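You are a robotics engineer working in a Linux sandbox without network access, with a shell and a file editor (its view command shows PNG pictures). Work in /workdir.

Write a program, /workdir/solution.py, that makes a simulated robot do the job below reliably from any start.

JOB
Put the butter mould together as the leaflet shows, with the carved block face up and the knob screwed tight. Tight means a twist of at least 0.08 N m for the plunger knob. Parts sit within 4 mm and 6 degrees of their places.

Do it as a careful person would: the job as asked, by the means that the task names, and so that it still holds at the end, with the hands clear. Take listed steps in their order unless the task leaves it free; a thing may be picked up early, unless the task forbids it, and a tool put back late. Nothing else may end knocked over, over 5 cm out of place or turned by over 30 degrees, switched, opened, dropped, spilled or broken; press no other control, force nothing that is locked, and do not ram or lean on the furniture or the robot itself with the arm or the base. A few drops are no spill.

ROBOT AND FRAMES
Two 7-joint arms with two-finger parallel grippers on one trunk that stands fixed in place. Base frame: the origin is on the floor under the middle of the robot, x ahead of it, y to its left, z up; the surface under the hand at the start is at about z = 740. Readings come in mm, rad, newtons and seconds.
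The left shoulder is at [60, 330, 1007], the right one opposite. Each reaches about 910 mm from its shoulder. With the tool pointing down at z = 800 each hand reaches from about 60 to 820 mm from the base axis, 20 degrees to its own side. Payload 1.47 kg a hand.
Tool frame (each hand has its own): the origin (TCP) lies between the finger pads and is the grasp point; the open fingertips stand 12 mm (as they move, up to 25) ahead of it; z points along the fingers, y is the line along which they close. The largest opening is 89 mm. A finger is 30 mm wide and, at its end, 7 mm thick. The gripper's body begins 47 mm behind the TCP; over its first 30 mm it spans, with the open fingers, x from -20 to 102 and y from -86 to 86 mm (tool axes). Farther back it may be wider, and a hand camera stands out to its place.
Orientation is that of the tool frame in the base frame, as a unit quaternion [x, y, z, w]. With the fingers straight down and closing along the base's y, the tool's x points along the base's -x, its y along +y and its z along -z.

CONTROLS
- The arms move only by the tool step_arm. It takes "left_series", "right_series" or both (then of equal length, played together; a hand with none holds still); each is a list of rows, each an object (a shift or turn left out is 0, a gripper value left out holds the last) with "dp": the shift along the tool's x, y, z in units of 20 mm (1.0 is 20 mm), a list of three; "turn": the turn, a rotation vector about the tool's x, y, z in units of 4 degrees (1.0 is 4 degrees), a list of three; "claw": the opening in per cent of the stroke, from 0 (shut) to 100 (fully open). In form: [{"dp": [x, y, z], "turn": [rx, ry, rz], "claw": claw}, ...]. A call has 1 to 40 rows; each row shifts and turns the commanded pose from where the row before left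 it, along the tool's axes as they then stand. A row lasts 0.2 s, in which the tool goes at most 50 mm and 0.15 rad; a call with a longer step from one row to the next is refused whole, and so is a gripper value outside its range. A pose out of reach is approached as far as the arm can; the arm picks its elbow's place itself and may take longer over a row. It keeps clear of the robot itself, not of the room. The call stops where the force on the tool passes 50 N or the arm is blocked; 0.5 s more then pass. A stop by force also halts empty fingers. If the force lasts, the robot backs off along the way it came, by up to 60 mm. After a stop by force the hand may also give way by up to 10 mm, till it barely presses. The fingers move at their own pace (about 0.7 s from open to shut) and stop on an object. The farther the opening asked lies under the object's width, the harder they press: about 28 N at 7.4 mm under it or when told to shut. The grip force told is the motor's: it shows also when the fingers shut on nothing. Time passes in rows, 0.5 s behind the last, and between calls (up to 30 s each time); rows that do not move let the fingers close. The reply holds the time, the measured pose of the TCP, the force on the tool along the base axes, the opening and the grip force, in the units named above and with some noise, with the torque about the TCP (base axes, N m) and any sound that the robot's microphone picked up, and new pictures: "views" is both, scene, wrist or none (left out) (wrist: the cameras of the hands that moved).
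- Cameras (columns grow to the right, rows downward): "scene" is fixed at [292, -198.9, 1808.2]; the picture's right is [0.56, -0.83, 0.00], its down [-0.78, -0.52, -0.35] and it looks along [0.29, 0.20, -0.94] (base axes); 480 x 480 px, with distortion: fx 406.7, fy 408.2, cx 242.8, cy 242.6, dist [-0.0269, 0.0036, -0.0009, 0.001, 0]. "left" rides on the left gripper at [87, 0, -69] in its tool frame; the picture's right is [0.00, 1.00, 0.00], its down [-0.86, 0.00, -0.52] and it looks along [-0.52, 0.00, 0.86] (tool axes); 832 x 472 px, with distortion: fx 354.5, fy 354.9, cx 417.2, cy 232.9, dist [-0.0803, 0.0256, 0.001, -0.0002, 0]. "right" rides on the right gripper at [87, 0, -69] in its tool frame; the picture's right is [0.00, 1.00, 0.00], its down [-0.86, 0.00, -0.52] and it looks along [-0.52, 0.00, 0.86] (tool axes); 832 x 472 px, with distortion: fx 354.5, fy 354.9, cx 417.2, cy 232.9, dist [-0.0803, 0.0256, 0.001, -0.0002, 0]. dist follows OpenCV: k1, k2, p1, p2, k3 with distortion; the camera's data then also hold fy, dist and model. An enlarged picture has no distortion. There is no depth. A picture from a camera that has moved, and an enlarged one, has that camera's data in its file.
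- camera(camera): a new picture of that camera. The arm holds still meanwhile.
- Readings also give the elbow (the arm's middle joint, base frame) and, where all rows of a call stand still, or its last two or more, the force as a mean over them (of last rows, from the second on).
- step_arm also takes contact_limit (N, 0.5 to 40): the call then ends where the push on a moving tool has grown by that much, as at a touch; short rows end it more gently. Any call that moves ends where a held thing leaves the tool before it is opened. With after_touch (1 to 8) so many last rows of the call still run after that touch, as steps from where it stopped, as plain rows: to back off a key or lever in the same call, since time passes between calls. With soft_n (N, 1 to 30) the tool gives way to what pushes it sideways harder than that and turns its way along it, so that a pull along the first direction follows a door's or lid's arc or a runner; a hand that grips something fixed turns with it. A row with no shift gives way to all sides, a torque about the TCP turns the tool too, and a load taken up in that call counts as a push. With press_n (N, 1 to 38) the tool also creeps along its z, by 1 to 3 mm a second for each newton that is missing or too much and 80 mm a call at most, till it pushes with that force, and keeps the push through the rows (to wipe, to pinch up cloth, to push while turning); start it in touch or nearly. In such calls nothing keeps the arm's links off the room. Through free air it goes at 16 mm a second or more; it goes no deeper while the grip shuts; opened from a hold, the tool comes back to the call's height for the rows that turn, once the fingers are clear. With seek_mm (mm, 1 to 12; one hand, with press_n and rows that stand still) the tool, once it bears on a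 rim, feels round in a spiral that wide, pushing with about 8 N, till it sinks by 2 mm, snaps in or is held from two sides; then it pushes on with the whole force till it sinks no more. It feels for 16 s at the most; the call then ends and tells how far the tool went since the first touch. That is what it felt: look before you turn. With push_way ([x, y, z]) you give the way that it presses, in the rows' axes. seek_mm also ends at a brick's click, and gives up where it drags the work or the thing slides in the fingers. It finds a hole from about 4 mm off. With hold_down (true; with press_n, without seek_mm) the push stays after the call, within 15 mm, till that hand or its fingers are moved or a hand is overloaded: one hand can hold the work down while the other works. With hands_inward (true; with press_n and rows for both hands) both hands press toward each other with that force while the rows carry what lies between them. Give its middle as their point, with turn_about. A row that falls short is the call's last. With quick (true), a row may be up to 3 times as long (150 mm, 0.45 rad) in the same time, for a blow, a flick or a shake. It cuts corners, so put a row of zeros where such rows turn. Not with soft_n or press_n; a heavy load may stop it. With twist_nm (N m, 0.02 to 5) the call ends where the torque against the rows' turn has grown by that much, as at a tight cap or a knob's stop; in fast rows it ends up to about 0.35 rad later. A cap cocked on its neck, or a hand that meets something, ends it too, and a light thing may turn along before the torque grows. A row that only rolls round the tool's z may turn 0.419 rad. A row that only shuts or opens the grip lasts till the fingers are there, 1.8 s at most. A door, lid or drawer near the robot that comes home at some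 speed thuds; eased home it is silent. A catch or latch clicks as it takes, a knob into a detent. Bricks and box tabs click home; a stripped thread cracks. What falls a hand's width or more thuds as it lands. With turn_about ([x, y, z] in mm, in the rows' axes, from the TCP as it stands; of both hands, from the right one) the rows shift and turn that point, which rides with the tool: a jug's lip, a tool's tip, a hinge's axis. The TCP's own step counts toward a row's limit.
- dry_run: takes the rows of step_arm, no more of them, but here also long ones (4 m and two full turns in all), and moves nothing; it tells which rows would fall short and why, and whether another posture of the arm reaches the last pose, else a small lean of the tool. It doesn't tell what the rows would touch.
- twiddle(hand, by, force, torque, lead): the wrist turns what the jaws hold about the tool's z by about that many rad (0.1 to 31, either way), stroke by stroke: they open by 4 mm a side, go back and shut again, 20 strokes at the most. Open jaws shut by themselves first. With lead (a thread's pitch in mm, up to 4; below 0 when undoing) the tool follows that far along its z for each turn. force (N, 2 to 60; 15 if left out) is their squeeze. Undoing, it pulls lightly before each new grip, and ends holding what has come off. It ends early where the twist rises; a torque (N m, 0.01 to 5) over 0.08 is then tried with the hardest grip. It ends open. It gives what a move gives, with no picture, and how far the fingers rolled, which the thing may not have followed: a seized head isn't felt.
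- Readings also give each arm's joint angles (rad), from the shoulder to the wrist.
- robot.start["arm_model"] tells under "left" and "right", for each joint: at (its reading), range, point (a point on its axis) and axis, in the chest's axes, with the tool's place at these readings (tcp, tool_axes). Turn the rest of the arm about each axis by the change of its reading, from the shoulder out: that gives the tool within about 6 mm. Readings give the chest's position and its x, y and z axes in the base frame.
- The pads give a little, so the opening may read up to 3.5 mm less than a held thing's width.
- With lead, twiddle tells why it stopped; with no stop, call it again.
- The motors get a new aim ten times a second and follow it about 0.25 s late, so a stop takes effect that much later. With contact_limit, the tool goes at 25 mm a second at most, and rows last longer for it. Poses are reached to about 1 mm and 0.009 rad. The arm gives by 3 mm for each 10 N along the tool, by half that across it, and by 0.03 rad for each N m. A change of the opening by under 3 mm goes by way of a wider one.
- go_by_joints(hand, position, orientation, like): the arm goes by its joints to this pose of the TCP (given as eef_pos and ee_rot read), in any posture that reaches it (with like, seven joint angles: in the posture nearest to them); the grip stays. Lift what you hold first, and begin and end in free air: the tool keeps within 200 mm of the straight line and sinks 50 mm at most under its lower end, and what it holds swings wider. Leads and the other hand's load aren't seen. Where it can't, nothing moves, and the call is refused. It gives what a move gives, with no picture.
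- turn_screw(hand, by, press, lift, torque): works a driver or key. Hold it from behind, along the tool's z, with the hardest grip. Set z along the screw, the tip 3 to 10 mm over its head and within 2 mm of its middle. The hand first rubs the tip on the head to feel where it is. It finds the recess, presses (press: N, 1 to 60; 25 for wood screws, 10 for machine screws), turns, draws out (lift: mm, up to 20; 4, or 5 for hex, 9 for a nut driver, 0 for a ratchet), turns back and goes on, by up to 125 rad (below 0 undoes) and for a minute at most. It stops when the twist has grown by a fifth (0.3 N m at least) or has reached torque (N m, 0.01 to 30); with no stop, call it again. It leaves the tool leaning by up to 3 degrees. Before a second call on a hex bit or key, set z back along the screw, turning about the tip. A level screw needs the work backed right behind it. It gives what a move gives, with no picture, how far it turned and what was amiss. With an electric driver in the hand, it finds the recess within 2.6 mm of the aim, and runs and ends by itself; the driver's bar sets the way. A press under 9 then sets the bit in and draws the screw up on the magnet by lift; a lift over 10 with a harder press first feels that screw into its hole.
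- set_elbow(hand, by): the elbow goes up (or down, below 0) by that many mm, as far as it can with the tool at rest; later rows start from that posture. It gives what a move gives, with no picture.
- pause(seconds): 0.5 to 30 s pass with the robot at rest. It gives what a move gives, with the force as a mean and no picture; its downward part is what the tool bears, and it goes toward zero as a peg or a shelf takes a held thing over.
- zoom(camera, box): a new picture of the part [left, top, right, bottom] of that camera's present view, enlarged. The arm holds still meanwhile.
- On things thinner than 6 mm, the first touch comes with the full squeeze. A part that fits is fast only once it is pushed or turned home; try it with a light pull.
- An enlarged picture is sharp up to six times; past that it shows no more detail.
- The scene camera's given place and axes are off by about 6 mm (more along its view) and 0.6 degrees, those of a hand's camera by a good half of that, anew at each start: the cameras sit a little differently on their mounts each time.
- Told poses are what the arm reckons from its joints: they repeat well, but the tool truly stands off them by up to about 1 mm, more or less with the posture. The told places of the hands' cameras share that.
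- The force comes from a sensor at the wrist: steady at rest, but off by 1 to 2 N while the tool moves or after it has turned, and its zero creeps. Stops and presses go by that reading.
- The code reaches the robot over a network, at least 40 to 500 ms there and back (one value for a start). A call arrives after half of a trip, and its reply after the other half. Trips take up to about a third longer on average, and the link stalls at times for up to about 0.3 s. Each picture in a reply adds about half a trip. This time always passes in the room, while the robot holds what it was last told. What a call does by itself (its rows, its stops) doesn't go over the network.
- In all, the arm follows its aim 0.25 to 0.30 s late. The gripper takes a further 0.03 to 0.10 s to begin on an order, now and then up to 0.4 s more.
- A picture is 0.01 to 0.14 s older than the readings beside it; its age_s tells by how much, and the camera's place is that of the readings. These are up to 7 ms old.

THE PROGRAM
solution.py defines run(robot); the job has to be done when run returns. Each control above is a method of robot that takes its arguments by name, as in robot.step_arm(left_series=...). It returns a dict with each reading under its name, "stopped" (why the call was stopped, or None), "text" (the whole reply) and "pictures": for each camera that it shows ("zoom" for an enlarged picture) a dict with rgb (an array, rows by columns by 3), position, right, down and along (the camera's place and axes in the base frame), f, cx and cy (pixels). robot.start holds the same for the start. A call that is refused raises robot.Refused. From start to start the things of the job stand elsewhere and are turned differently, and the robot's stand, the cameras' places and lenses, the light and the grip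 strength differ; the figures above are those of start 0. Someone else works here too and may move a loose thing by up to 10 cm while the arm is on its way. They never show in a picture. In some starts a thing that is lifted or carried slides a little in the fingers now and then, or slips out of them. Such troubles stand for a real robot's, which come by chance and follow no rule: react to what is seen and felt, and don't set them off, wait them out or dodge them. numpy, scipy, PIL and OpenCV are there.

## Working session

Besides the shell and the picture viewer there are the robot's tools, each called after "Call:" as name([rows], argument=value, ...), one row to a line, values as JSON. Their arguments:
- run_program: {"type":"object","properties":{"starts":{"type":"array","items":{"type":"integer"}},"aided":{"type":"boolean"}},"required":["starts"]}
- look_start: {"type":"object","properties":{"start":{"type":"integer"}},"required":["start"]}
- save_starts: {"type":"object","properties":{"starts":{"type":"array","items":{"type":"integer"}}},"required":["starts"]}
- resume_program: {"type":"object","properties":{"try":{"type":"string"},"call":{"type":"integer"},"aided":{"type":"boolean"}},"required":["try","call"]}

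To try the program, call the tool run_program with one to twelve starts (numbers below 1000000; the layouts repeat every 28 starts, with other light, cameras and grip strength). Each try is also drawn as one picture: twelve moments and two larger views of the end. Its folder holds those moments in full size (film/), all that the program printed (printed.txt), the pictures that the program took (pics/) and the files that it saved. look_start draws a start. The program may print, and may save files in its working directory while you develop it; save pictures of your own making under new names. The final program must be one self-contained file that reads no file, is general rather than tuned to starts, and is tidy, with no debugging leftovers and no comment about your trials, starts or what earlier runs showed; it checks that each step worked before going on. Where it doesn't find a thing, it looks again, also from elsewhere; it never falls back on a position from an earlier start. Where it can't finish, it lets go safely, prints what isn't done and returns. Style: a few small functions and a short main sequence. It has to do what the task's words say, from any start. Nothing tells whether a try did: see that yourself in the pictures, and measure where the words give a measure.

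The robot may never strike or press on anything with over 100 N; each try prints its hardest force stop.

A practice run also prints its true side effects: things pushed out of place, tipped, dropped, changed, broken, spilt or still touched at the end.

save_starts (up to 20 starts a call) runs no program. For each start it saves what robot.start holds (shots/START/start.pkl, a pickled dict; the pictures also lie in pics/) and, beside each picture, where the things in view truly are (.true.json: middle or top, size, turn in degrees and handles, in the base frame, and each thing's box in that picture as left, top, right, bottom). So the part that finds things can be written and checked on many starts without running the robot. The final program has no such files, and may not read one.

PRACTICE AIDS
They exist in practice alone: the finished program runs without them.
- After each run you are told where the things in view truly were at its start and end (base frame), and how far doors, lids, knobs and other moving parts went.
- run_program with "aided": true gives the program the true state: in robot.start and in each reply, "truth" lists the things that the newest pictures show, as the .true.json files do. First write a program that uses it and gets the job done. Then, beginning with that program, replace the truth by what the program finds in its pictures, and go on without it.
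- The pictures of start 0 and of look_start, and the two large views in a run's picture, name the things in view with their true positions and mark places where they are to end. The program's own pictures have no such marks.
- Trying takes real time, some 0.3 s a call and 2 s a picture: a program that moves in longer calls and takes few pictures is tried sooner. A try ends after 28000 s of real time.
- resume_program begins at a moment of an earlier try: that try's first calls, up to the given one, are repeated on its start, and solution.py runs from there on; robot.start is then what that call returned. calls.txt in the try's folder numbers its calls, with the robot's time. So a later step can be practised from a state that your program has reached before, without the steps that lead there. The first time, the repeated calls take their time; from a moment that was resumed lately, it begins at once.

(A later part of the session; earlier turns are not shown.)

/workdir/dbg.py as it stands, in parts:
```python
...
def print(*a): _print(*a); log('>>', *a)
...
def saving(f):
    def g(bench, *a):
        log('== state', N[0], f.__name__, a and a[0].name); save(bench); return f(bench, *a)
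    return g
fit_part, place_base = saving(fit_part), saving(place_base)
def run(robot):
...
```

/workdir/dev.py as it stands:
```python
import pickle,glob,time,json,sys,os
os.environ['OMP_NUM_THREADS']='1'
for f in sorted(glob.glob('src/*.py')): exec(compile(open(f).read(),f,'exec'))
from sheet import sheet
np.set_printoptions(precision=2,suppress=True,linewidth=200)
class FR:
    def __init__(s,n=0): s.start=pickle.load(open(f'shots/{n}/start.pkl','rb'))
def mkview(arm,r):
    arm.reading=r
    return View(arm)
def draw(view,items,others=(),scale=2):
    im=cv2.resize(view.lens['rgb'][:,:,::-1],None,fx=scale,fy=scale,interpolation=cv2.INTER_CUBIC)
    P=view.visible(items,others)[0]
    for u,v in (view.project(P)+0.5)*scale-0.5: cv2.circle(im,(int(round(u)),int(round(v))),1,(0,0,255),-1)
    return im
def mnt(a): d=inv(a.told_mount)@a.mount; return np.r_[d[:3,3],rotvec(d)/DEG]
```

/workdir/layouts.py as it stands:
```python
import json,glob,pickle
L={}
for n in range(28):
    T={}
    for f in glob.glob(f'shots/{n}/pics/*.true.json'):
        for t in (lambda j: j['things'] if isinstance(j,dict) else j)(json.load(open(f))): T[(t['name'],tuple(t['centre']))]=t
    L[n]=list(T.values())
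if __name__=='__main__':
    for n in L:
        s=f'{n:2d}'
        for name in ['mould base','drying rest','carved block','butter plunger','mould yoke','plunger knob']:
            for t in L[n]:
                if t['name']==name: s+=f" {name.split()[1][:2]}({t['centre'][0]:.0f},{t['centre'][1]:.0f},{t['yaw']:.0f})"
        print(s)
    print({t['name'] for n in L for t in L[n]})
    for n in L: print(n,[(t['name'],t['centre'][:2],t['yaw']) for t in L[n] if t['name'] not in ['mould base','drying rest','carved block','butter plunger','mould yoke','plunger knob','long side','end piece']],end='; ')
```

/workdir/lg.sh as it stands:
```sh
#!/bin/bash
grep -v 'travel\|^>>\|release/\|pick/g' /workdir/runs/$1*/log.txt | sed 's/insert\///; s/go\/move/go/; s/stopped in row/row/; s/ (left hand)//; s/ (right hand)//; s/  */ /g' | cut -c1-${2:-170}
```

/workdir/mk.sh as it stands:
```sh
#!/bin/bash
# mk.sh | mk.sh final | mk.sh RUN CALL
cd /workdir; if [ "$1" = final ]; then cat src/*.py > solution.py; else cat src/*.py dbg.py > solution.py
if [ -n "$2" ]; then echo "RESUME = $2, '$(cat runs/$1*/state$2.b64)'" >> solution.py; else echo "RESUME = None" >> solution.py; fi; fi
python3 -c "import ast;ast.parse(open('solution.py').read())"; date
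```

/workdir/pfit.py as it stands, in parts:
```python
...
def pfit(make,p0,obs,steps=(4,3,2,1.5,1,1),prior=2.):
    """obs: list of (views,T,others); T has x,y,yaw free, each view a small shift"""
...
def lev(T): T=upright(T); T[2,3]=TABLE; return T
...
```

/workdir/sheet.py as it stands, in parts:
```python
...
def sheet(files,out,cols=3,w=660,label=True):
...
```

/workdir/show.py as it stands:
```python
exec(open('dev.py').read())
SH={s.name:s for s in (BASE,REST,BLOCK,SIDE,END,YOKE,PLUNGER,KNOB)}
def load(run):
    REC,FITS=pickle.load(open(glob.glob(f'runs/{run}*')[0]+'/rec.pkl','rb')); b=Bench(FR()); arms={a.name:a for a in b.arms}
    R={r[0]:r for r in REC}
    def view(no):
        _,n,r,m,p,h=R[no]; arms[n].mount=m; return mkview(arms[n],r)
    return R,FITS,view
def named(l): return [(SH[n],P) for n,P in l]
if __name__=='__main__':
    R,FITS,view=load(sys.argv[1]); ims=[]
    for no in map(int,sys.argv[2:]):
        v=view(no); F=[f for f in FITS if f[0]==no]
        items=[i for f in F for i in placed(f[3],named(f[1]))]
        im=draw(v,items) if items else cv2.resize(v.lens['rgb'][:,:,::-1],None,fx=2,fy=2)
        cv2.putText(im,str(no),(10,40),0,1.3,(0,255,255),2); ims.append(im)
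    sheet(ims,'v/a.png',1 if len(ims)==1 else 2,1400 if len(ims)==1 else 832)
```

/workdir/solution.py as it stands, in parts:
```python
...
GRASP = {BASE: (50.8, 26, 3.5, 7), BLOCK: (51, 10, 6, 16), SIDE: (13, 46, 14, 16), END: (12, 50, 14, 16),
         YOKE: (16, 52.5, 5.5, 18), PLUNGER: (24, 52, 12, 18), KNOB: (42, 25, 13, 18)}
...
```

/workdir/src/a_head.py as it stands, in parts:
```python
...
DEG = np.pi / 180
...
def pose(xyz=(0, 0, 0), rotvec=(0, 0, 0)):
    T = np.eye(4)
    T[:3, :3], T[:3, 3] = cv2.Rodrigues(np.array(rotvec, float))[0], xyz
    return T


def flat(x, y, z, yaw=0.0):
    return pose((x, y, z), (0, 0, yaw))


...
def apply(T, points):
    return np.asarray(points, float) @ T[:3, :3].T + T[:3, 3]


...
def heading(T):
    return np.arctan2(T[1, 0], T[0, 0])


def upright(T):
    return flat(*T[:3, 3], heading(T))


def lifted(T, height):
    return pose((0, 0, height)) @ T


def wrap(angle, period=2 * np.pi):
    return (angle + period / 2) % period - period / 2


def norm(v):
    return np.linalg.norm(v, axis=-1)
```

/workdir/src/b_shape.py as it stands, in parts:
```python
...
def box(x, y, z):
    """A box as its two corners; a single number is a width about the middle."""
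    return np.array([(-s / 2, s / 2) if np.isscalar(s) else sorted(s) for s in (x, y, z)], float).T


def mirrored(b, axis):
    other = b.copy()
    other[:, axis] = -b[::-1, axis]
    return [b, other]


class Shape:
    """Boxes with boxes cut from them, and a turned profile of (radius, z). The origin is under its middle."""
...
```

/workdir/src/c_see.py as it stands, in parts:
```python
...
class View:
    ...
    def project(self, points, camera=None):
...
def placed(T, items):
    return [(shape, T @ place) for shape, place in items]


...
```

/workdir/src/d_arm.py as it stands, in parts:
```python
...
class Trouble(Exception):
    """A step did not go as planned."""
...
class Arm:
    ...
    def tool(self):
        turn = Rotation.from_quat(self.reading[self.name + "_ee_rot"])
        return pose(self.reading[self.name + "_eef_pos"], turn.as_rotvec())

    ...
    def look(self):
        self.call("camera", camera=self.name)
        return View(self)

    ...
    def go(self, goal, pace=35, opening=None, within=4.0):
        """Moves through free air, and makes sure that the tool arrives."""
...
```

View /workdir/runs/019_start4/film.png

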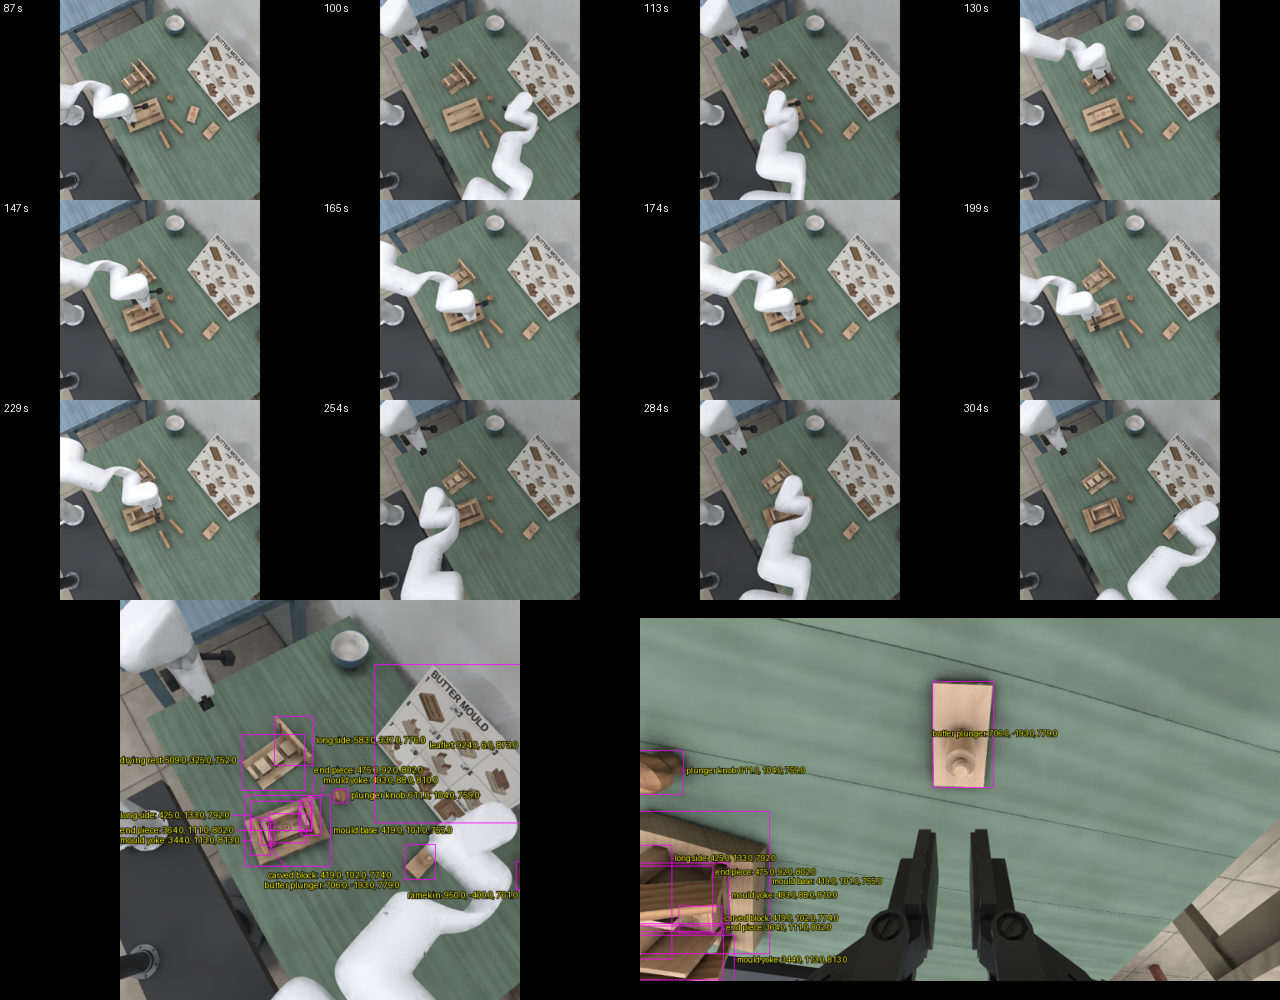

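```bash
cd /workdir && cp dbg.py dbg0.py && python3 - <<'E'
s=open('dbg.py').read()
s=s.replace("fit_part, place_base = saving(fit_part), saving(place_base)",'''_fp = fit_part
def fit_part(bench, shape):
    for k in range(4):
        try: return _fp(bench, shape)
        except Trouble as e:
            print('TROUBLE', shape.name, str(e)[:100])
            arm = next(a for a in bench.arms if not a.parked)
            part = next(thing for thing in bench.things if thing.shape is shape)
            if arm.part and arm.opening > GRASP[shape][0] - 5: raise
            arm.part = None; arm.aim = arm.tool; arm.go(lifted(arm.aim, max(0, 960 - arm.aim[2, 3]))); arm.look()
            t = min([t for t in arm.reading['truth'] if shape.name in t['name']], key=lambda t: norm(part.pose[:2, 3] - t['centre'][:2]))
            print(t)
            if t['tilt'] > 3: raise
            part.pose = flat(*t['centre'][:2], t['foot_top_z'][0], heading(part.pose) + wrap(t['yaw'] * DEG - heading(part.pose), np.pi))
    raise Trouble('gave up')
fit_part, place_base = saving(fit_part), saving(place_base)''')
open('dbg.py','w').write(s)
E
./mk.sh; python3 layouts.py | cut -c1-200
```

```text
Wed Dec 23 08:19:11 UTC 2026
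 0 ba(442,132,17) re(668,320,-92) bl(669,-183,4) pl(723,97,87) yo(849,-292,94) yo(749,-327,-83) kn(340,-225,0)
 1 ba(463,29,-56) re(613,285,-73) bl(564,-184,-112) pl(705,-83,55) yo(444,-308,-168) yo(658,-441,17) kn(745,-281,106)
 2 ba(631,2,-129) bl(635,-236,40) pl(842,-385,107) yo(382,-109,-49) yo(456,-350,-155) kn(772,-215,4)
 3 ba(507,100,3) re(587,347,-84) bl(706,173,-18) pl(764,-90,-104) yo(685,-391,131) yo(770,-242,42) kn(870,-256,-170)
 4 ba(441,136,4) re(510,325,-84) bl(671,-55,-144) pl(705,-193,13) yo(538,-64,100) yo(443,-89,-94) kn(611,104,118)
 5 ba(635,53,167) bl(438,-13,-78) pl(498,-205,19) yo(555,-379,147) yo(770,-351,-146) kn(603,-166,21)
 6 ba(672,42,116) re(555,306,-63) bl(799,-269,-43) pl(564,-194,171) yo(740,-157,-25) yo(526,20,88) kn(488,-273,-19)
 7 ba(535,41,179) re(679,288,-66) bl(769,-42,-10) pl(572,-217,4) yo(749,-154,10) yo(858,-232,15) kn(587,-113,-148)
 8 ba(689,-41,-99) re(642,289,-129) bl(441,-30,57) pl(834,-271,172) yo(443,-206,-129) yo(583,-430,115) kn(711,-420,-52)
 9 ba(481,-1,-156) re(632,201,-79) bl(569,-234,-18) pl(694,-10,20) yo(498,-138,6) yo(682,-432,86) kn(695,-205,42)
10 ba(516,125,-179) re(530,341,-95) bl(388,-124,163) pl(605,-67,88) yo(700,-208,134) yo(612,-369,69) kn(784,-190,177)
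11 ba(627,31,-81) bl(410,35,-61) pl(783,-392,-9) yo(631,-170,144) yo(494,-305,32) kn(448,-170,178)
12 ba(699,108,169) bl(468,86,13) pl(498,-201,81) yo(528,-36,-174) yo(786,-109,160) kn(652,-125,121)
13 ba(558,107,-12) re(557,348,-101) bl(417,-240,43) pl(740,95,76) yo(611,-52,47) yo(659,-154,-153) kn(648,-325,-130)
14 ba(445,204,-177) re(626,399,-83) bl(758,-342,157) pl(711,169,-85) yo(558,-337,38) yo(513,3,-166) kn(670,-10,27)
15 ba(505,207,107) re(664,437,-101) bl(711,-30,118) pl(765,200,-74) yo(592,-101,-171) yo(588,-184,81) kn(438,-3,146)
16 ba(612,52,77) re(538,324,-97) bl(514,-294,-84) pl(601,-165,-77) yo(504,-172,-63) yo(723,-268,-139) kn(816,-129,164)
17 ba(406,176,-78) bl(585,25,-75) pl(819,-185,-113) yo(557,-118,-32) yo(647,-291,117) kn(685,59,-9)
18 ba(501,109,156) re(642,344,-125) bl(896,-163,-105) pl(640,-203,144) yo(719,48,83) yo(419,-275,-78) kn(800,-317,89)
19 ba(659,112,-177) bl(515,-93,-46) pl(740,-176,90) yo(597,-258,19) yo(606,-336,142) kn(803,-297,68)
20 ba(537,-4,91) re(627,253,-111) bl(598,-408,-162) pl(734,95,-176) yo(678,-213,127) yo(470,-365,108) kn(775,-361,170)
21 ba(554,-7,-78) bl(692,-117,84) pl(642,-342,-27) yo(683,-478,114) yo(470,-275,-111) kn(760,-343,-12)
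22 ba(626,-9,61) bl(840,21,-27) pl(765,-422,-31) yo(454,-316,-100) yo(827,-326,7) kn(841,-122,18)
23 ba(747,100,174) re(611,326,-88) bl(665,-119,30) pl(537,97,32) yo(545,-311,175) yo(655,-288,99) kn(493,-99,122)
24 ba(459,242,-169) re(605,448,-117) bl(693,161,-126) pl(616,-27,-42) yo(717,-146,116) yo(502,-145,-85) kn(564,-237,-22)
25 ba(508,-29,-84) bl(641,-242,-47) pl(492,-296,-119) yo(635,-408,2) yo(746,-283,58) kn(668,-10,-178)
26 ba(497,-94,-165) re(625,238,-119) bl(562,-257,26) pl(728,-309,112) yo(542,-387,-23) yo(578,-489,-9) kn(773,-441,89)
27 ba(535,-6,146) bl(496,-393,112) pl(745,-233,121) yo(609,-200,99) yo(735,-432,-158) kn(548,-250,-142)
{'long side', 'carved block', 'mould yoke', 'plunger knob', 'drying rest', 'butter plunger', 'end piece', 'mould base'}
0 []; 1 []; 2 []; 3 []; 4 []; 5 []; 6 []; 7 []; 8 []; 9 []; 10 []; 11 []; 12 []; 13 []; 14 []; 15 []; 16 []; 17 []; 18 []; 19 []; 20 []; 21 []; 22 []; 23 []; 24 []; 25 []; 26 []; 27 []; 
```

Call:
run_program(starts=[24,13,10], aided=true)

```text
start 24: the program ran to its end; ended at 580 s after 196 calls; force stops 0; side effects: none; picture: runs/020_start24/film.png
truly, at the start (base frame, mm): mould base middle [459.0, 242.0, 755.0], turned -169.0 degrees; carved block middle [693.0, 161.0, 748.0], turned -126.0 degrees; long side middle [628.0, 437.0, 776.0], turned 63.0 degrees; end piece middle [538.0, 482.0, 778.0], turned -117.0 degrees; mould yoke middle [717.0, -146.0, 769.0], turned 116.0 degrees; long side middle [672.0, 414.0, 776.0], turned 63.0 degrees; end piece middle [583.0, 459.0, 778.0], turned -117.0 degrees; mould yoke middle [502.0, -145.0, 769.0], turned -85.0 degrees; butter plunger middle [616.0, -27.0, 779.0], turned -42.0 degrees; plunger knob middle [564.0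, -237.0, 759.0], turned -22.0 degrees; drying rest middle [605.0, 448.0, 752.0], turned -117.0 degrees
truly, at the end (base frame, mm): mould base middle [360.0, 121.0, 755.0], turned -170.0 degrees; carved block middle [360.0, 121.0, 774.0], turned 10.0 degrees; long side middle [366.0, 89.0, 792.0], turned 10.0 degrees; end piece middle [305.0, 112.0, 802.0], turned 100.0 degrees; mould yoke middle [435.0, 135.0, 822.0], turned -80.0 degrees; long side middle [354.0, 153.0, 792.0], turned -170.0 degrees; end piece middle [416.0, 131.0, 802.0], turned 100.0 degrees; mould yoke middle [286.0, 108.0, 822.0], turned -80.0 degrees; butter plunger middle [361.0, 121.0, 821.0], turned 12.0 degrees; plunger knob middle [361.0, 121.0, 869.0], turned 128.0 degrees; drying rest middle [605.0, 448.0, 752.0], turned -117.0 degrees
block: 0.4 mm over its place
block sits [-0.1  0.7  0.5] [-0.   0.3  0.1] 0.96
side: 0.4 mm over its place
side sits [-0.1 -0.   0.1] [-0.1 -0.1 -0.3] 0.95
side: 4.4 mm over its place
side: 0.1 mm over its place
side sits [-0.2 -0.5  0.4] [-0.4  0.2  0.2] 0.96
end piece: 0.7 mm over its place
end piece sits [-0.5  0.2  0.9] [-0.1  0.  -0. ] 0.88
TROUBLE end piece the left arm stopped: stopped in row 20 (left hand): the held thing left the tool; the commanded pos
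{'name': 'end piece', 'centre': [480.0, 255.0, 772.0], 'size': [59.0, 12.0, 64.0], 'yaw': 157.0, 'tilt': 0, 'foot_top_z': [740.0, 804.0]}
end piece: 0.5 mm over its place
end piece sits [-0.4 -0.5  0.9] [0.1 0.1 0. ] 0.88
yoke: -0.3 mm over its place
yoke sits [ 0.1 -0.4 -0.3] [-0.1 -0.7 -0.2] 0.92
yoke: 0.3 mm over its place
yoke sits [-0.3  0.5  0.1] [ 0.  -0.2  0.4] 0.93
plunger: -1.5 mm over its place
plunger sits [ 0.3 -0.1  0.6] [0.4 0.  1. ] 0.86
knob met at 12.95007891461671
: [[1.0, 0.0, 0.0], [0.0, 1.0, 0.0], [0.0, 0.0, 1.0]]
fingers rolled: 18.326
strokes: 7 8.95007891461671
: [[1.0, 0.0, 0.0], [0.0, 1.0, 0.0], [0.0, 0.0, 1.0]]
fingers rolled: 15.708
strokes: 6 5.750078914616665
: [[1.0, 0.0, 0.0], [0.0, 1.0, 0.0], [0.0, 0.0, 1.0]]
fingers rolled: 1.606
strokes: 3
stopped: the twist at the wrist rose to the torque asked for 6.0500789146167335
knob sits [ 0.6 -0.3  1.2] [0. 0. 0.] 0.75
real 779 cpu 35

start 13: the program ran to its end; ended at 203 s after 101 calls; force stops 0; side effects: bm side2 is still touched; picture: runs/020_start13/film.png
truly, at the start (base frame, mm): mould base middle [558.0, 107.0, 755.0], turned -12.0 degrees; carved block middle [417.0, -240.0, 748.0], turned 43.0 degrees; long side middle [582.0, 343.0, 776.0], turned 79.0 degrees; end piece middle [484.0, 362.0, 778.0], turned -101.0 degrees; mould yoke middle [611.0, -52.0, 769.0], turned 47.0 degrees; long side middle [631.0, 334.0, 776.0], turned 79.0 degrees; end piece middle [533.0, 353.0, 778.0], turned -101.0 degrees; mould yoke middle [659.0, -154.0, 769.0], turned -153.0 degrees; butter plunger middle [740.0, 95.0, 779.0], turned 76.0 degrees; plunger knob middle [648.0, -325.0, 759.0], turned -130.0 degrees; drying rest middle [557.0, 348.0, 752.0],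 turned -101.0 degrees
truly, at the end (base frame, mm): mould base middle [459.0, 39.0, 755.0], turned -12.0 degrees; carved block middle [459.0, 39.0, 774.0], turned -12.0 degrees; long side middle [452.0, 7.0, 792.0], turned -12.0 degrees; end piece middle [483.0, 362.0, 778.0], turned -101.0 degrees; mould yoke middle [611.0, -52.0, 769.0], turned 47.0 degrees; long side middle [467.0, 70.0, 818.0], turned 168.0 degrees; end piece middle [532.0, 353.0, 778.0], turned -101.0 degrees; mould yoke middle [659.0, -154.0, 769.0], turned -153.0 degrees; butter plunger middle [740.0, 95.0, 779.0], turned 76.0 degrees; plunger knob middle [648.0, -325.0, 759.0], turned -130.0 degrees; drying rest middle [557.0, 348.0, 752.0], turned -101.0 degrees; leaflet middle [916.0, 97.0, 873.0], turned -92.0 degrees
block: 0.2 mm over its place
block sits [-0.4  0.8  0.5] [ 0.  -0.2 -0.4] 0.97
side: 0.7 mm over its place
side sits [-0.1 -0.3  0.5] [ 0.  -0.1  0. ] 0.95
TROUBLE side the left arm stopped: stopped in row 1 (left hand): the held thing left the tool; the commanded pose
{'name': 'long side', 'centre': [628.0, 321.0, 776.0], 'size': [180.0, 13.0, 60.0], 'yaw': 79.0, 'tilt': 0, 'foot_top_z': [746.0, 806.0]}
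side: 5.5 mm over its place
side: 6.0 mm over its place
side: 5.5 mm over its place
side: 6.6 mm over its place
TROUBLE side the side does not go in
Traceback (most recent call last):
  File "solution.py", line 1038, in run
    else: _run(robot)
  File "solution.py", line 964, in run
    assemble(bench)
  File "solution.py", line 954, in assemble
    fit_part(bench, shape)
  File "solution.py", line 1015, in g
    log('== state', N[0], f.__name__, a and a[0].name); save(bench); return f(bench, *a)
  File "solution.py", line 1020, in fit_part
    try: return _fp(bench, shape)
  File "solution.py", line 945, in fit_part
    (screw if shape is KNOB else insert)(bench, arm, place)
  File "solution.py", line 906, in insert
    raise Trouble(f"the {part.shape.name} does not go in")
<run_path>.Trouble: the side does not go in

real 229 cpu 33

start 10: the program ran to its end; ended at 150 s after 73 calls; force stops 0; side effects: bm side1 is still touched; picture: runs/020_start10/film.png
truly, at the start (base frame, mm): mould base middle [516.0, 125.0, 755.0], turned -179.0 degrees; carved block middle [388.0, -124.0, 748.0], turned 163.0 degrees; long side middle [555.0, 338.0, 776.0], turned 85.0 degrees; end piece middle [455.0, 347.0, 778.0], turned -95.0 degrees; mould yoke middle [700.0, -208.0, 769.0], turned 134.0 degrees; long side middle [605.0, 334.0, 776.0], turned 85.0 degrees; end piece middle [505.0, 343.0, 778.0], turned -95.0 degrees; mould yoke middle [612.0, -369.0, 769.0], turned 69.0 degrees; butter plunger middle [605.0, -67.0, 779.0], turned 88.0 degrees; plunger knob middle [784.0, -190.0, 759.0], turned 177.0 degrees; drying rest middle [530.0, 341.0, 752.0], turned -95.0 degrees
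truly, at the end (base frame, mm): mould base middle [441.0, 81.0, 755.0], turned 167.0 degrees; carved block middle [442.0, 81.0, 774.0], turned 167.0 degrees; long side middle [434.0, 50.0, 820.0], turned -13.0 degrees; end piece middle [455.0, 347.0, 778.0], turned -95.0 degrees; mould yoke middle [700.0, -208.0, 769.0], turned 134.0 degrees; long side middle [605.0, 334.0, 776.0], turned 85.0 degrees; end piece middle [505.0, 343.0, 778.0], turned -95.0 degrees; mould yoke middle [612.0, -369.0, 769.0], turned 69.0 degrees; butter plunger middle [605.0, -67.0, 779.0], turned 88.0 degrees; drying rest middle [530.0, 341.0, 752.0], turned -95.0 degrees; leaflet middle [844.0, 114.0, 873.0], turned -84.0 degrees
block: 1.1 mm over its place
block sits [0.2 0.3 0.3] [0.  0.2 0.1] 0.98
side: 6.0 mm over its place
side: 5.8 mm over its place
side: 6.0 mm over its place
side: 4.5 mm over its place
TROUBLE side the side does not go in
Traceback (most recent call last):
  File "solution.py", line 1038, in run
    else: _run(robot)
  File "solution.py", line 964, in run
    assemble(bench)
  File "solution.py", line 954, in assemble
    fit_part(bench, shape)
  File "solution.py", line 1015, in g
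    log('== state', N[0], f.__name__, a and a[0].name); save(bench); return f(bench, *a)
  File "solution.py", line 1020, in fit_part
    try: return _fp(bench, shape)
  File "solution.py", line 945, in fit_part
    (screw if shape is KNOB else insert)(bench, arm, place)
  File "solution.py", line 906, in insert
    raise Trouble(f"the {part.shape.name} does not go in")
<run_path>.Trouble: the side does not go in

real 169 cpu 28
```

```bash
cd /workdir; ./lg.sh 020_start10 | tail -42; echo; ./lg.sh 020_start24 | tail -16
```

```text
 fit refit_hold 40 block 0.96 [ 0. 0. -0.03] [-0. -0. 0.]
 fit refit_hold 40 block 0.96 [ 0.02 -0. -0.07] [-0.02 -0.08 0. ]
 fit sight 40 base 0.97 [-1.02 -0.84 -1.1 ] [-0.02 0.22 -0.17]
41 102s/116 l go 3 [440.9 80.8 799.7] F [-0.3 -0.4 -0.1] M [ 0.07 -0.05 0. ] w 50.7 21.9 
42 103s/117 l go 1 [441.2 80.8 800.1] F [-0.3 -0.6 -0.4] M [ 0.09 -0.05 0. ] w 50.7 21.7 
43 104s/118 l go 1 [439.7 80.9 799.1] F [-0.5 0.1 -0.4] M [-0.01 -0.07 0.01] w 50.7 21.4 
44 105s/119 l move 5 [440.1 80.6 793.4] F [-0.1 -0.1 -0.2] M [ 0.01 -0.02 0. ] w 50.7 21.4 row 5: TOUCH 
 fit check_seat 47 base 0.97 [ 0.65 0.53 -0.8 ] [0.01 0.2 0.08]
 fit check_seat 47 block 0.98 [0.24 0.33 0.31] [0.05 0.19 0.14]
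== state 47 fit_part side
 fit pick 50 side 0.95 [-0.17 -0.94 -0.26] [ 0. 0. -0.19]
51 117s/129 l pick/move 9 [557.6 363.2 802.7] F [0.2 0.3 0.6] M [-0.02 0.01 -0.01] w 28.9 0.1 
 fit pick 53 side 0.87 [-0.38 -0.43 0.06] [ 0.12 -0.01 -0.04]
 truth-held [ 0.36 -0.66 -0.45] tilt 0 [790.0, 850.0] yaw -0.3
 fit refit_hold 57 side 0.83 [-0.28 -0.01 -0.01] [ 0.01 -0. 0. ]
 fit refit_hold 57 side 0.91 [-0.06 -0.08 0.62] [ 0.01 -1. -0.02]
 fit sight 57 base 0.98 [-0.08 -0.19 -0.94] [-0.23 0.11 -0.01]
58 126s/141 l go 2 [457.3 43.8 841.6] F [ 0. -0.1 -0.6] M [ 0.03 -0.02 0. ] w 12.9 22.1 
59 127s/142 l go 1 [458.9 43.8 841.4] F [-0.3 0.3 -0.7] M [-0.03 -0.06 0. ] w 12.9 22.3 
60 130s/145 l move 14 [458.3 43.2 824.2] F [-0.3 0.2 -0.5] M [0.04 0. 0.02] w 12.9 22.0 row 11: TOUCH 
61 132s/146 l go 4 [458.3 43.5 846.1] F [ 0. -0.1 -1.3] M [ 0.01 -0.02 0. ] w 12.9 22.7 
 truth-held [ 1.58 -1.06 -0.89] tilt 0 [790.0, 850.0] yaw 0.3
 fit refit_hold 62 side 0.84 [-0.19 -0.02 0. ] [ 0.01 -0.01 0. ]
 fit refit_hold 62 side 0.91 [ 0.25 -0.06 0.54] [ 0. -1. -0.01]
 fit sight 62 base 0.98 [-0.57 0.04 -1.42] [-0.27 0.2 -0.05]
63 133s/149 l go 2 [458.1 43.3 840.9] F [-0.3 -0.3 -1.1] M [ 0.05 -0.06 0. ] w 12.9 22.4 
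64 136s/153 l move 14 [457.9 43.7 823.6] F [-0.2 0.4 0. ] M [-0.02 -0.02 0.01] w 12.9 22.3 row 11: TOUCH 
65 138s/154 l go 4 [457.8 43.8 846.2] F [-0.2 0.3 -1.2] M [-0.05 -0.06 0. ] w 12.9 22.5 
 truth-held [ 1.29 -0.48 0.16] tilt 0 [788.0, 850.0] yaw -0.4
 fit refit_hold 66 side 0.85 [0.41 0. 0.04] [0. 0. 0.]
 fit refit_hold 66 side 0.92 [ 0.34 -0.06 0.64] [ 0.03 -0.67 -0.03]
 fit sight 66 base 0.98 [ 0.15 0.19 -0.66] [-0.39 0.21 0.09]
67 140s/157 l go 1 [458.2 43.7 841.4] F [ 0.6 -0.4 -1. ] M [0.05 0.05 0.01] w 12.9 22.8 
68 142s/160 l move 13 [458.3 43.9 824.6] F [-0.2 0.8 -0.4] M [-0.13 -0.07 -0.01] w 12.9 22.3 row 11: TOUCH 
69 144s/162 l go 4 [458.5 44. 846.2] F [-0.1 0.7 -1.2] M [-0.1 -0.03 -0.01] w 12.9 22.0 
 truth-held [ 0.24 -0.32 0.12] tilt 0 [788.0, 849.0] yaw 0.2
 fit refit_hold 70 side 0.89 [0.28 0.01 0.05] [-0.01 -0.02 0. ]
 fit refit_hold 70 side 0.93 [ 0.01 -0.04 0.51] [-0.03 -0.45 0.01]
 fit sight 70 base 0.98 [ 0.22 0.24 -0.16] [-0.39 0.22 -0.03]
71 146s/164 l go 1 [457.2 44.2 841.8] F [-0.2 0.5 -0.6] M [-0.08 -0.05 0. ] w 12.9 22.6 
72 149s/167 l move 13 [457.7 43.9 823.7] F [ 0. 0.1 -0.9] M [-0.02 -0.02 -0.01] w 12.9 22.2 row 12: TOUCH 
73 150s/169 l go 4 [457.3 44.4 847.4] F [ 0.2 0.4 -1.1] M [-0.06 0. -0.01] w 12.9 22.4 

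187 482s/631 r screw 0 [361.5 120.8 893.5] F [-0.2 0.1 0.3] M [-0.02 -0.02 0. ] w 60.3 0.1 
fingers rolled: 18.326
strokes: 7 8.95007891461671
188 544s/731 r screw 0 [361. 119.5 890.3] F [-0.4 0.1 0.1] M [-0.03 -0.05 0.01] w 60.3 0.0 
fingers rolled: 15.708
strokes: 6 5.750078914616665
189 568s/765 r screw 0 [361.3 120.1 890.6] F [-0.2 0.1 0.1] M [-0.03 -0.03 0. ] w 59.9 0.0 the twist at the wrist rose to the torque asked for 
fingers rolled: 1.606
strokes: 3
stopped: the twist at the wrist rose to the torque asked for 6.0500789146167335
 fit check_seat 192 base 0.93 [ 0.48 0.06 -0.36] [0.12 0.03 0.1 ]
 fit check_seat 192 knob 0.75 [ 0.62 -0.3 1.15] [0.03 0.03 0. ]
193 574s/772 l park/go 1 [ 401.1 430.1 1028.8] F [ 0. -0.9 0.2] M [0.14 0.01 0. ] w 20.0 0.0 
194 575s/774 l park/go 1 [ 400.3 429.4 1029.7] F [-0.1 -1. 0.1] M [ 0.15 0. -0.01] w 20.0 0.0 
195 576s/775 r park/go 1 [360.9 120. 935.7] F [0. 0.2 0. ] M [-0.04 -0.01 0. ] w 50.0 0.0 
196 580s/779 r park/go 13 [ 400.4 -429.8 1030.9] F [-0.1 0.2 0.2] M [-0.05 -0.02 0. ] w 50.0 0.0 
```

```bash
cd /workdir && cat > t7.py <<'E'
exec(open('show.py').read().split("if __name__")[0])
R,FITS,view=load('020_start10')
v=view(57); F=[f for f in FITS if f[0]==57]
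raw=cv2.resize(v.lens['rgb'][:,:,::-1],None,fx=3,fy=3,interpolation=cv2.INTER_CUBIC)
im=draw(v,[i for f in (F[0],F[2]) for i in placed(f[3],named(f[1]))],scale=3)
sheet([raw[100:1416,750:1750],im[100:1416,750:1750]],'v/a.png',2,800)
E
python3 t7.py
```

```text
(no output)
```

View /workdir/v/a.png

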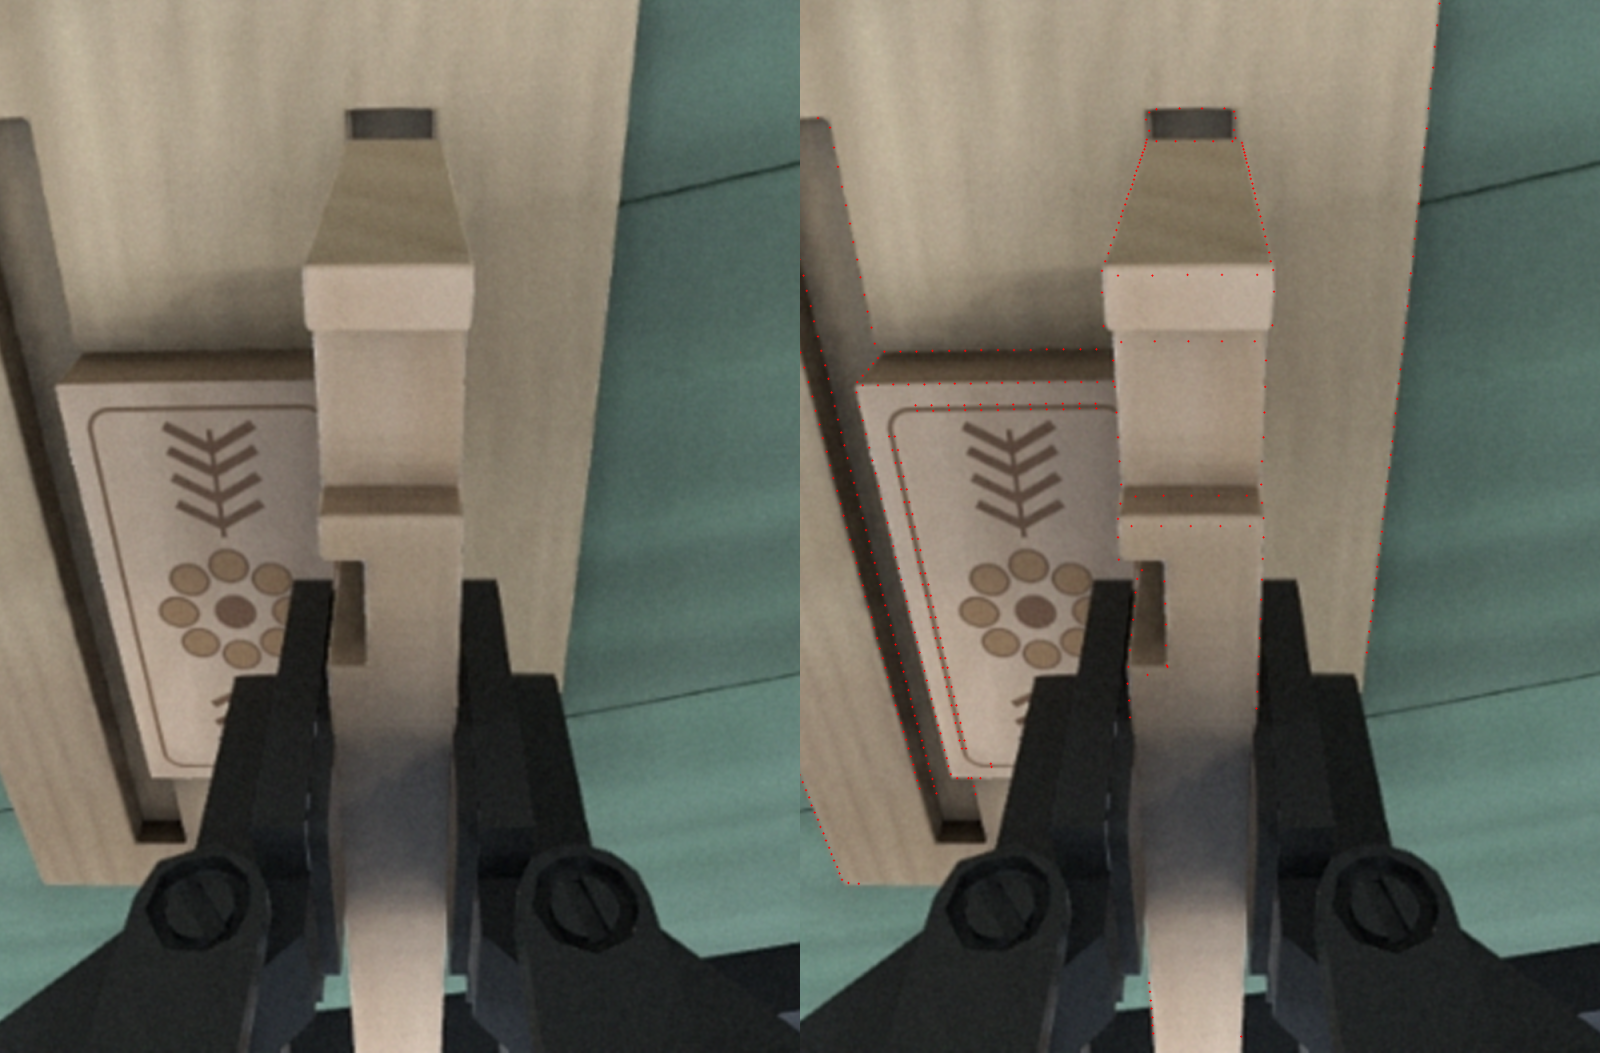

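```bash
cd /workdir && for r in 018 020_start24 020_start13; do echo $r; ./lg.sh $r | grep -A1 -B1 'side [01]\.' | grep 'side [01]\.\|truth-held\|TOUCH' | head -24; done | cut -c1-110
```

```text
018
 fit pick 53 side 0.96 [-1.46 -0.26 0.13] [ 0. 0. -0.08]
 fit pick 57 side 0.94 [-0.2 0.53 0.27] [-0.05 -0.04 0.12]
 truth-held [-0.98 -0.34 0.64] tilt 0 [790.0, 850.0] yaw 0.3
 fit refit_hold 61 side 0.83 [-0.02 -0.02 0. ] [-0. -0.01 0. ]
 fit refit_hold 61 side 0.87 [-0.14 -0.04 -0.12] [ 0.03 -0.4 0.02]
 fit check_seat 66 side 0.94 [-0.02 0.03 0.26] [ 0.02 -0.04 0.08]
 fit pick 69 side 0.96 [-0.93 0.26 -0.02] [ 0. 0. -0.01]
 fit pick 72 side 0.94 [-0.44 0.72 0.19] [-0.09 0.04 -0.11]
 truth-held [-0.18 -0.65 -0.34] tilt 0 [789.0, 850.0] yaw 0.3
 fit refit_hold 76 side 0.92 [ 0.03 -0.01 -0.03] [ 0. 0.01 -0. ]
 fit refit_hold 76 side 0.93 [ 0.18 0.04 -0.6 ] [ 0.02 -0.23 -0.04]
 fit check_seat 81 side 0.96 [ 0.33 -0.07 0.04] [ 0.28 -0.05 0.23]
020_start24
 fit pick 49 side 0.96 [-0.32 -0.44 0.3 ] [0. 0. 0.03]
 fit pick 52 side 0.93 [0.08 0.15 0.13] [ 0.11 0.03 -0.05]
 truth-held [ 0.74 -0.31 -0.07] tilt 0 [790.0, 850.0] yaw 0.3
 fit refit_hold 56 side 0.82 [-0.01 -0.06 0.02] [ 0. -0.01 0. ]
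 fit refit_hold 56 side 0.90 [-0.67 -0.09 0.07] [ 0.02 -1.34 0.01]
 fit check_seat 63 side 0.95 [-0.06 -0.02 0.14] [-0.14 -0.12 -0.31]
 fit pick 66 side 0.95 [0.55 0.09 0.16] [ 0. 0. -0.06]
 fit pick 69 side 0.93 [-0.01 0.38 0.03] [-0.08 -0.02 0.2 ]
 truth-held [ 0.28 -0.38 0.47] tilt 0 [790.0, 851.0] yaw -0.0
 fit refit_hold 73 side 0.81 [0.02 0.11 0.01] [-0. -0.01 0. ]
 fit refit_hold 73 side 0.81 [ 0.05 0.01 -0.51] [-0.04 -0.58 0.11]
 truth-held [ 0.7 -0.49 0.27] tilt 0 [791.0, 852.0] yaw -0.5
 fit refit_hold 78 side 0.79 [-0.01 -0.02 0. ] [-0.01 -0.01 0. ]
 fit refit_hold 78 side 0.81 [-0.03 -0.13 -0.41] [-0.03 -0.55 0.12]
 fit check_seat 83 side 0.96 [-0.16 -0.46 0.37] [-0.35 0.19 0.17]
020_start13
 fit pick 53 side 0.95 [ 0.04 -0.65 0.09] [ 0. 0. -0.05]
 fit pick 56 side 0.92 [-0.1 1.46 0.38] [-0.1 0.02 -0.15]
 truth-held [0.23 1.04 0.25] tilt 0 [790.0, 850.0] yaw 0.4
 fit refit_hold 60 side 0.85 [ 0.02 -0.03 0.02] [-0. -0.01 0. ]
 fit refit_hold 60 side 0.86 [-0.26 -0.03 0.2 ] [-0.03 -0.46 0. ]
 fit check_seat 65 side 0.95 [-0.15 -0.33 0.46] [ 0.01 -0.07 0.03]
 fit pick 68 side 0.96 [-0.03 0.32 -0.01] [0. 0. 0.02]
 fit pick 71 side 0.93 [ 0.47 -0.35 -0.55] [ 0.07 -0.05 0.2 ]
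 fit pick 77 side 0.96 [ 0.93 -0.22 0.02] [0. 0. 0.23]
 fit pick 80 side 0.93 [-0. 0.27 -0.4 ] [ 0.07 -0.04 0.06]
 truth-held [0.22 0.24 1.89] tilt 2 [784.0, 852.0] yaw -0.0
 fit refit_hold 84 side 0.79 [-0.57 0.03 -0.08] [-0. 0.01 0. ]
 fit refit_hold 84 side 0.85 [-1.52 0.1 1.44] [0.02 0.74 0.01]
 truth-held [ 1.94 -0.32 1.45] tilt 2 [785.0, 851.0] yaw -0.0
 fit refit_hold 89 side 0.86 [-0.23 -0.04 -0.03] [ 0. 0. -0.]
 fit refit_hold 89 side 0.89 [-0.97 0.07 1.54] [ 0.06 0.66 -0.02]
 truth-held [1.5 0.16 2.74] tilt 2 [784.0, 851.0] yaw -0.4
 fit refit_hold 94 side 0.87 [-0.15 0.04 -0.01] [-0. 0. 0.]
 fit refit_hold 94 side 0.87 [-0.7 0.09 1.74] [0.05 0.78 0.01]
 truth-held [1.12 0.07 2.1 ] tilt 2 [784.0, 852.0] yaw 0.2
 fit refit_hold 98 side 0.86 [-0.17 -0.05 -0.02] [-0. 0.01 0. ]
 fit refit_hold 98 side 0.88 [-0.57 0.03 1.76] [ 0.07 0.78 -0.01]
```

```bash
cd /workdir
cat > t7.py <<'E'
exec(open('show.py').read().split("if __name__")[0])
R,FITS,view=load('020_start24')
def crop(v,p,r=60,s=6):
    u,w=v.project(np.array(p,float)); u,w=int(u),int(w)
    im=np.pad(v.lens['rgb'][:,:,::-1],((r,r),(r,r),(0,0)))[max(w,0):w+2*r,max(u,0):u+2*r]
    return cv2.resize(im,(500,500),interpolation=cv2.INTER_CUBIC)
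nos=sorted(R); print([(n,R[n][4]) for n in nos])
ims=[crop(view(n),(560,470,775),70) for n in nos[:2]]
for n in nos:
    if R[n][4]=='end piece' or (R[n][4]=='knob'): v=view(n); ims.append(crop(v,apply(v.tool@R[n][5],(0,0,20)),130))
for f in FITS:
    if f[1][0][0]=='knob' and R[f[0]][4] is None: ims.append(crop(view(f[0]),apply(f[3],(0,0,20)),100))
sheet(ims,'v/a.png',4,450)
E
python3 t7.py
```

```text
[(4, None), (6, None), (8, None), (10, None), (14, None), (16, None), (18, None), (20, None), (24, None), (27, None), (31, None), (33, None), (36, None), (39, 'block'), (46, None), (49, None), (52, None), (56, 'side'), (63, None), (66, None), (69, None), (73, 'side'), (78, 'side'), (83, None), (86, None), (89, None), (93, 'end piece'), (99, None), (102, None), (105, None), (109, None), (112, None), (115, None), (119, 'end piece'), (124, None), (128, None), (131, None), (135, 'yoke'), (140, None), (143, None), (146, None), (150, 'yoke'), (155, None), (158, None), (161, None), (165, 'plunger'), (172, None), (176, None), (179, None), (182, 'knob'), (192, None)]
```

View /workdir/v/a.png

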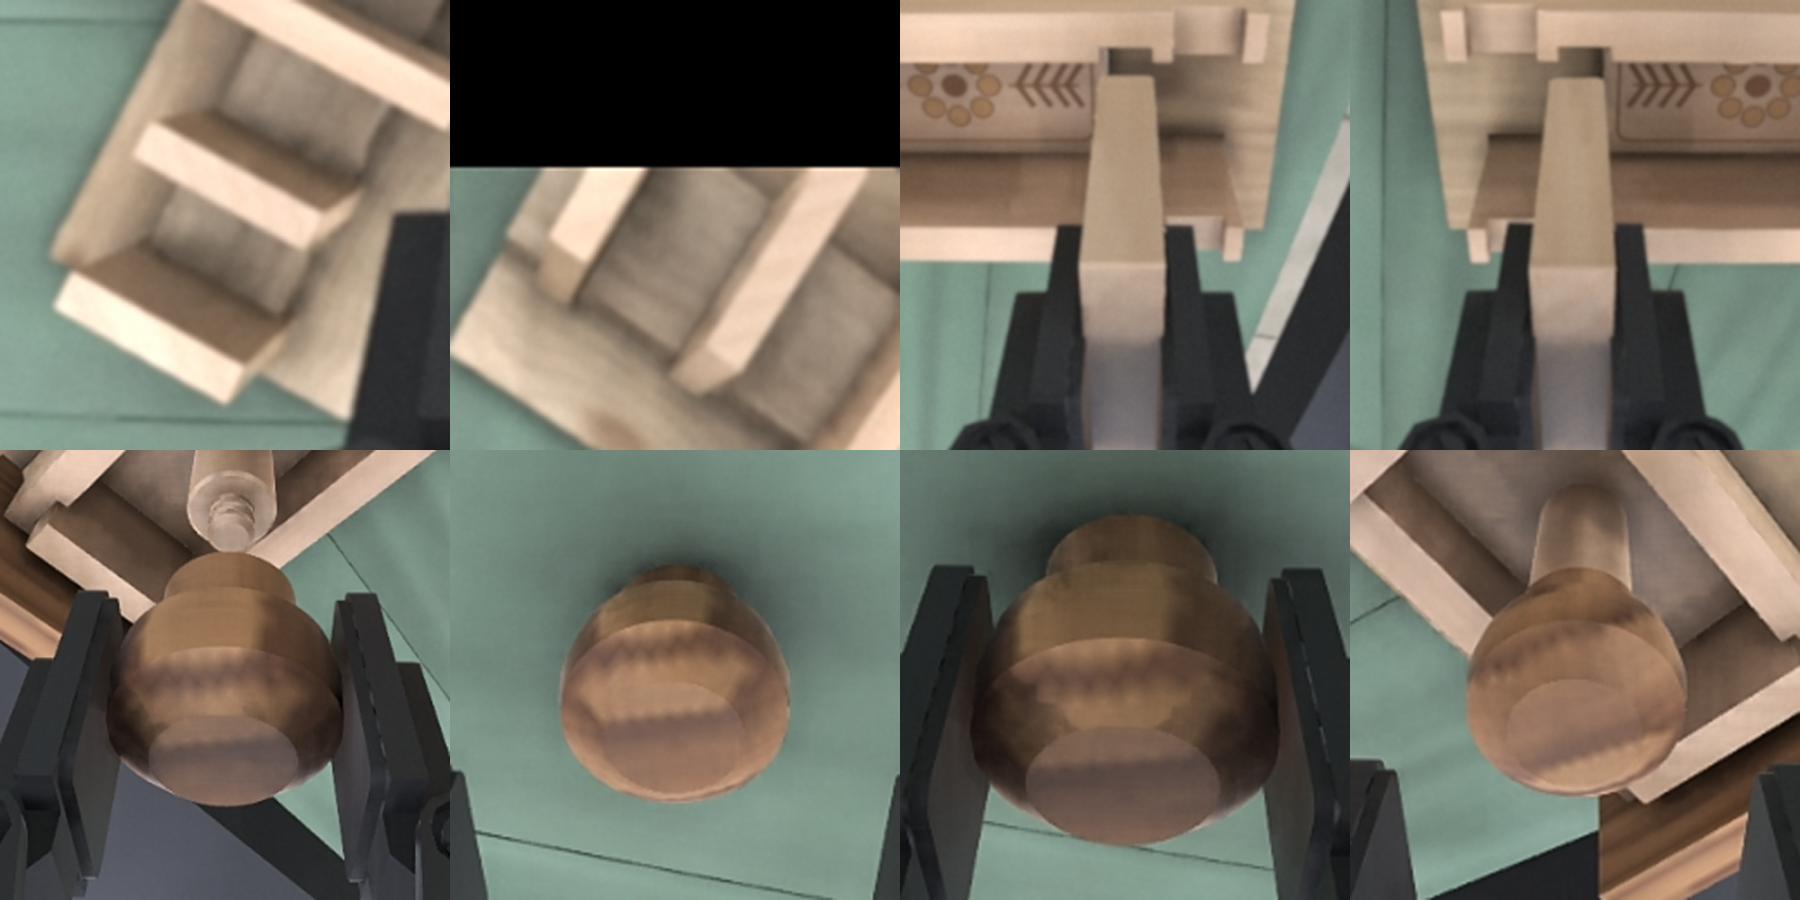

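```bash
cd /workdir && cat > t8.py <<'E'
exec(open('pfit.py').read().split("if __name__=='__main__':\n    R6")[0])
def runobs(run):
    R,FITS,view=load(run); return R,FITS,view
R,FITS,view=load('020_start24')
F=lambda n,name:[f for f in FITS if f[0]==n and f[1][0][0]==name][-1]
mk=lambda r0,h0,r1,r2,h2,r3,h3,r4,h4:Shape('k',turned=[(r0,0),(r0,h0),(r1,h0),(r2,h2),(r3,h3),(r4,h4)])
view(176)
obs=[([view(n)],lev(F(n,'knob')[3]),[]) for n in (176,179)]
obs[0][0].extend(view(n) for n in (14,16,18,20))
S,Ts=pfit(mk,(14,17.3,18.8,21,24.8,20,32.4,11,39),obs)
ims=[draw(obs[1][0][0],[(S,Ts[1])],scale=3)[400:1200,850:1650]]
mk=lambda L,W,H,s0,s1,sd,n0,n1,nd:Shape('s',[box(L,W,(0,H))],mirrored(box((s0,s1),(W/2-sd,W),(10,H+1)),0)+mirrored(box((n0,n1),W+1,(H-nd,H+1)),0))
obs=[]
for run in ('020_start24','020_start13','020_start10'):
    R,FITS,view=load(run)
    for f in FITS:
        if f[1][0][0]=='side' and R[f[0]][4] is None:
            T=upright(f[3]); T[2,3]=746 if T[2,3]<755 else 762
            v=view(f[0]); v.arm=type('A',(),{'mount':v.arm.mount})
            obs.append(([v],T,named(f[4])))
print(len(obs))
S,Ts=pfit(mk,(180,13,60,49.6,62.6,4,67.4,84.7,5),obs)
ims.append(draw(obs[1][0][0],[(S,Ts[1])],scale=3)[200:1000,850:1650])
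sheet(ims,'v/a.png',2,800)
E
python3 t8.py
```

```text
[13.7  18.16 19.26 21.04 26.17 19.96 33.42 11.88 39.2 ]
15
[180.68  13.21  59.22  50.21  62.78   3.89  67.95  85.23   4.95]
```

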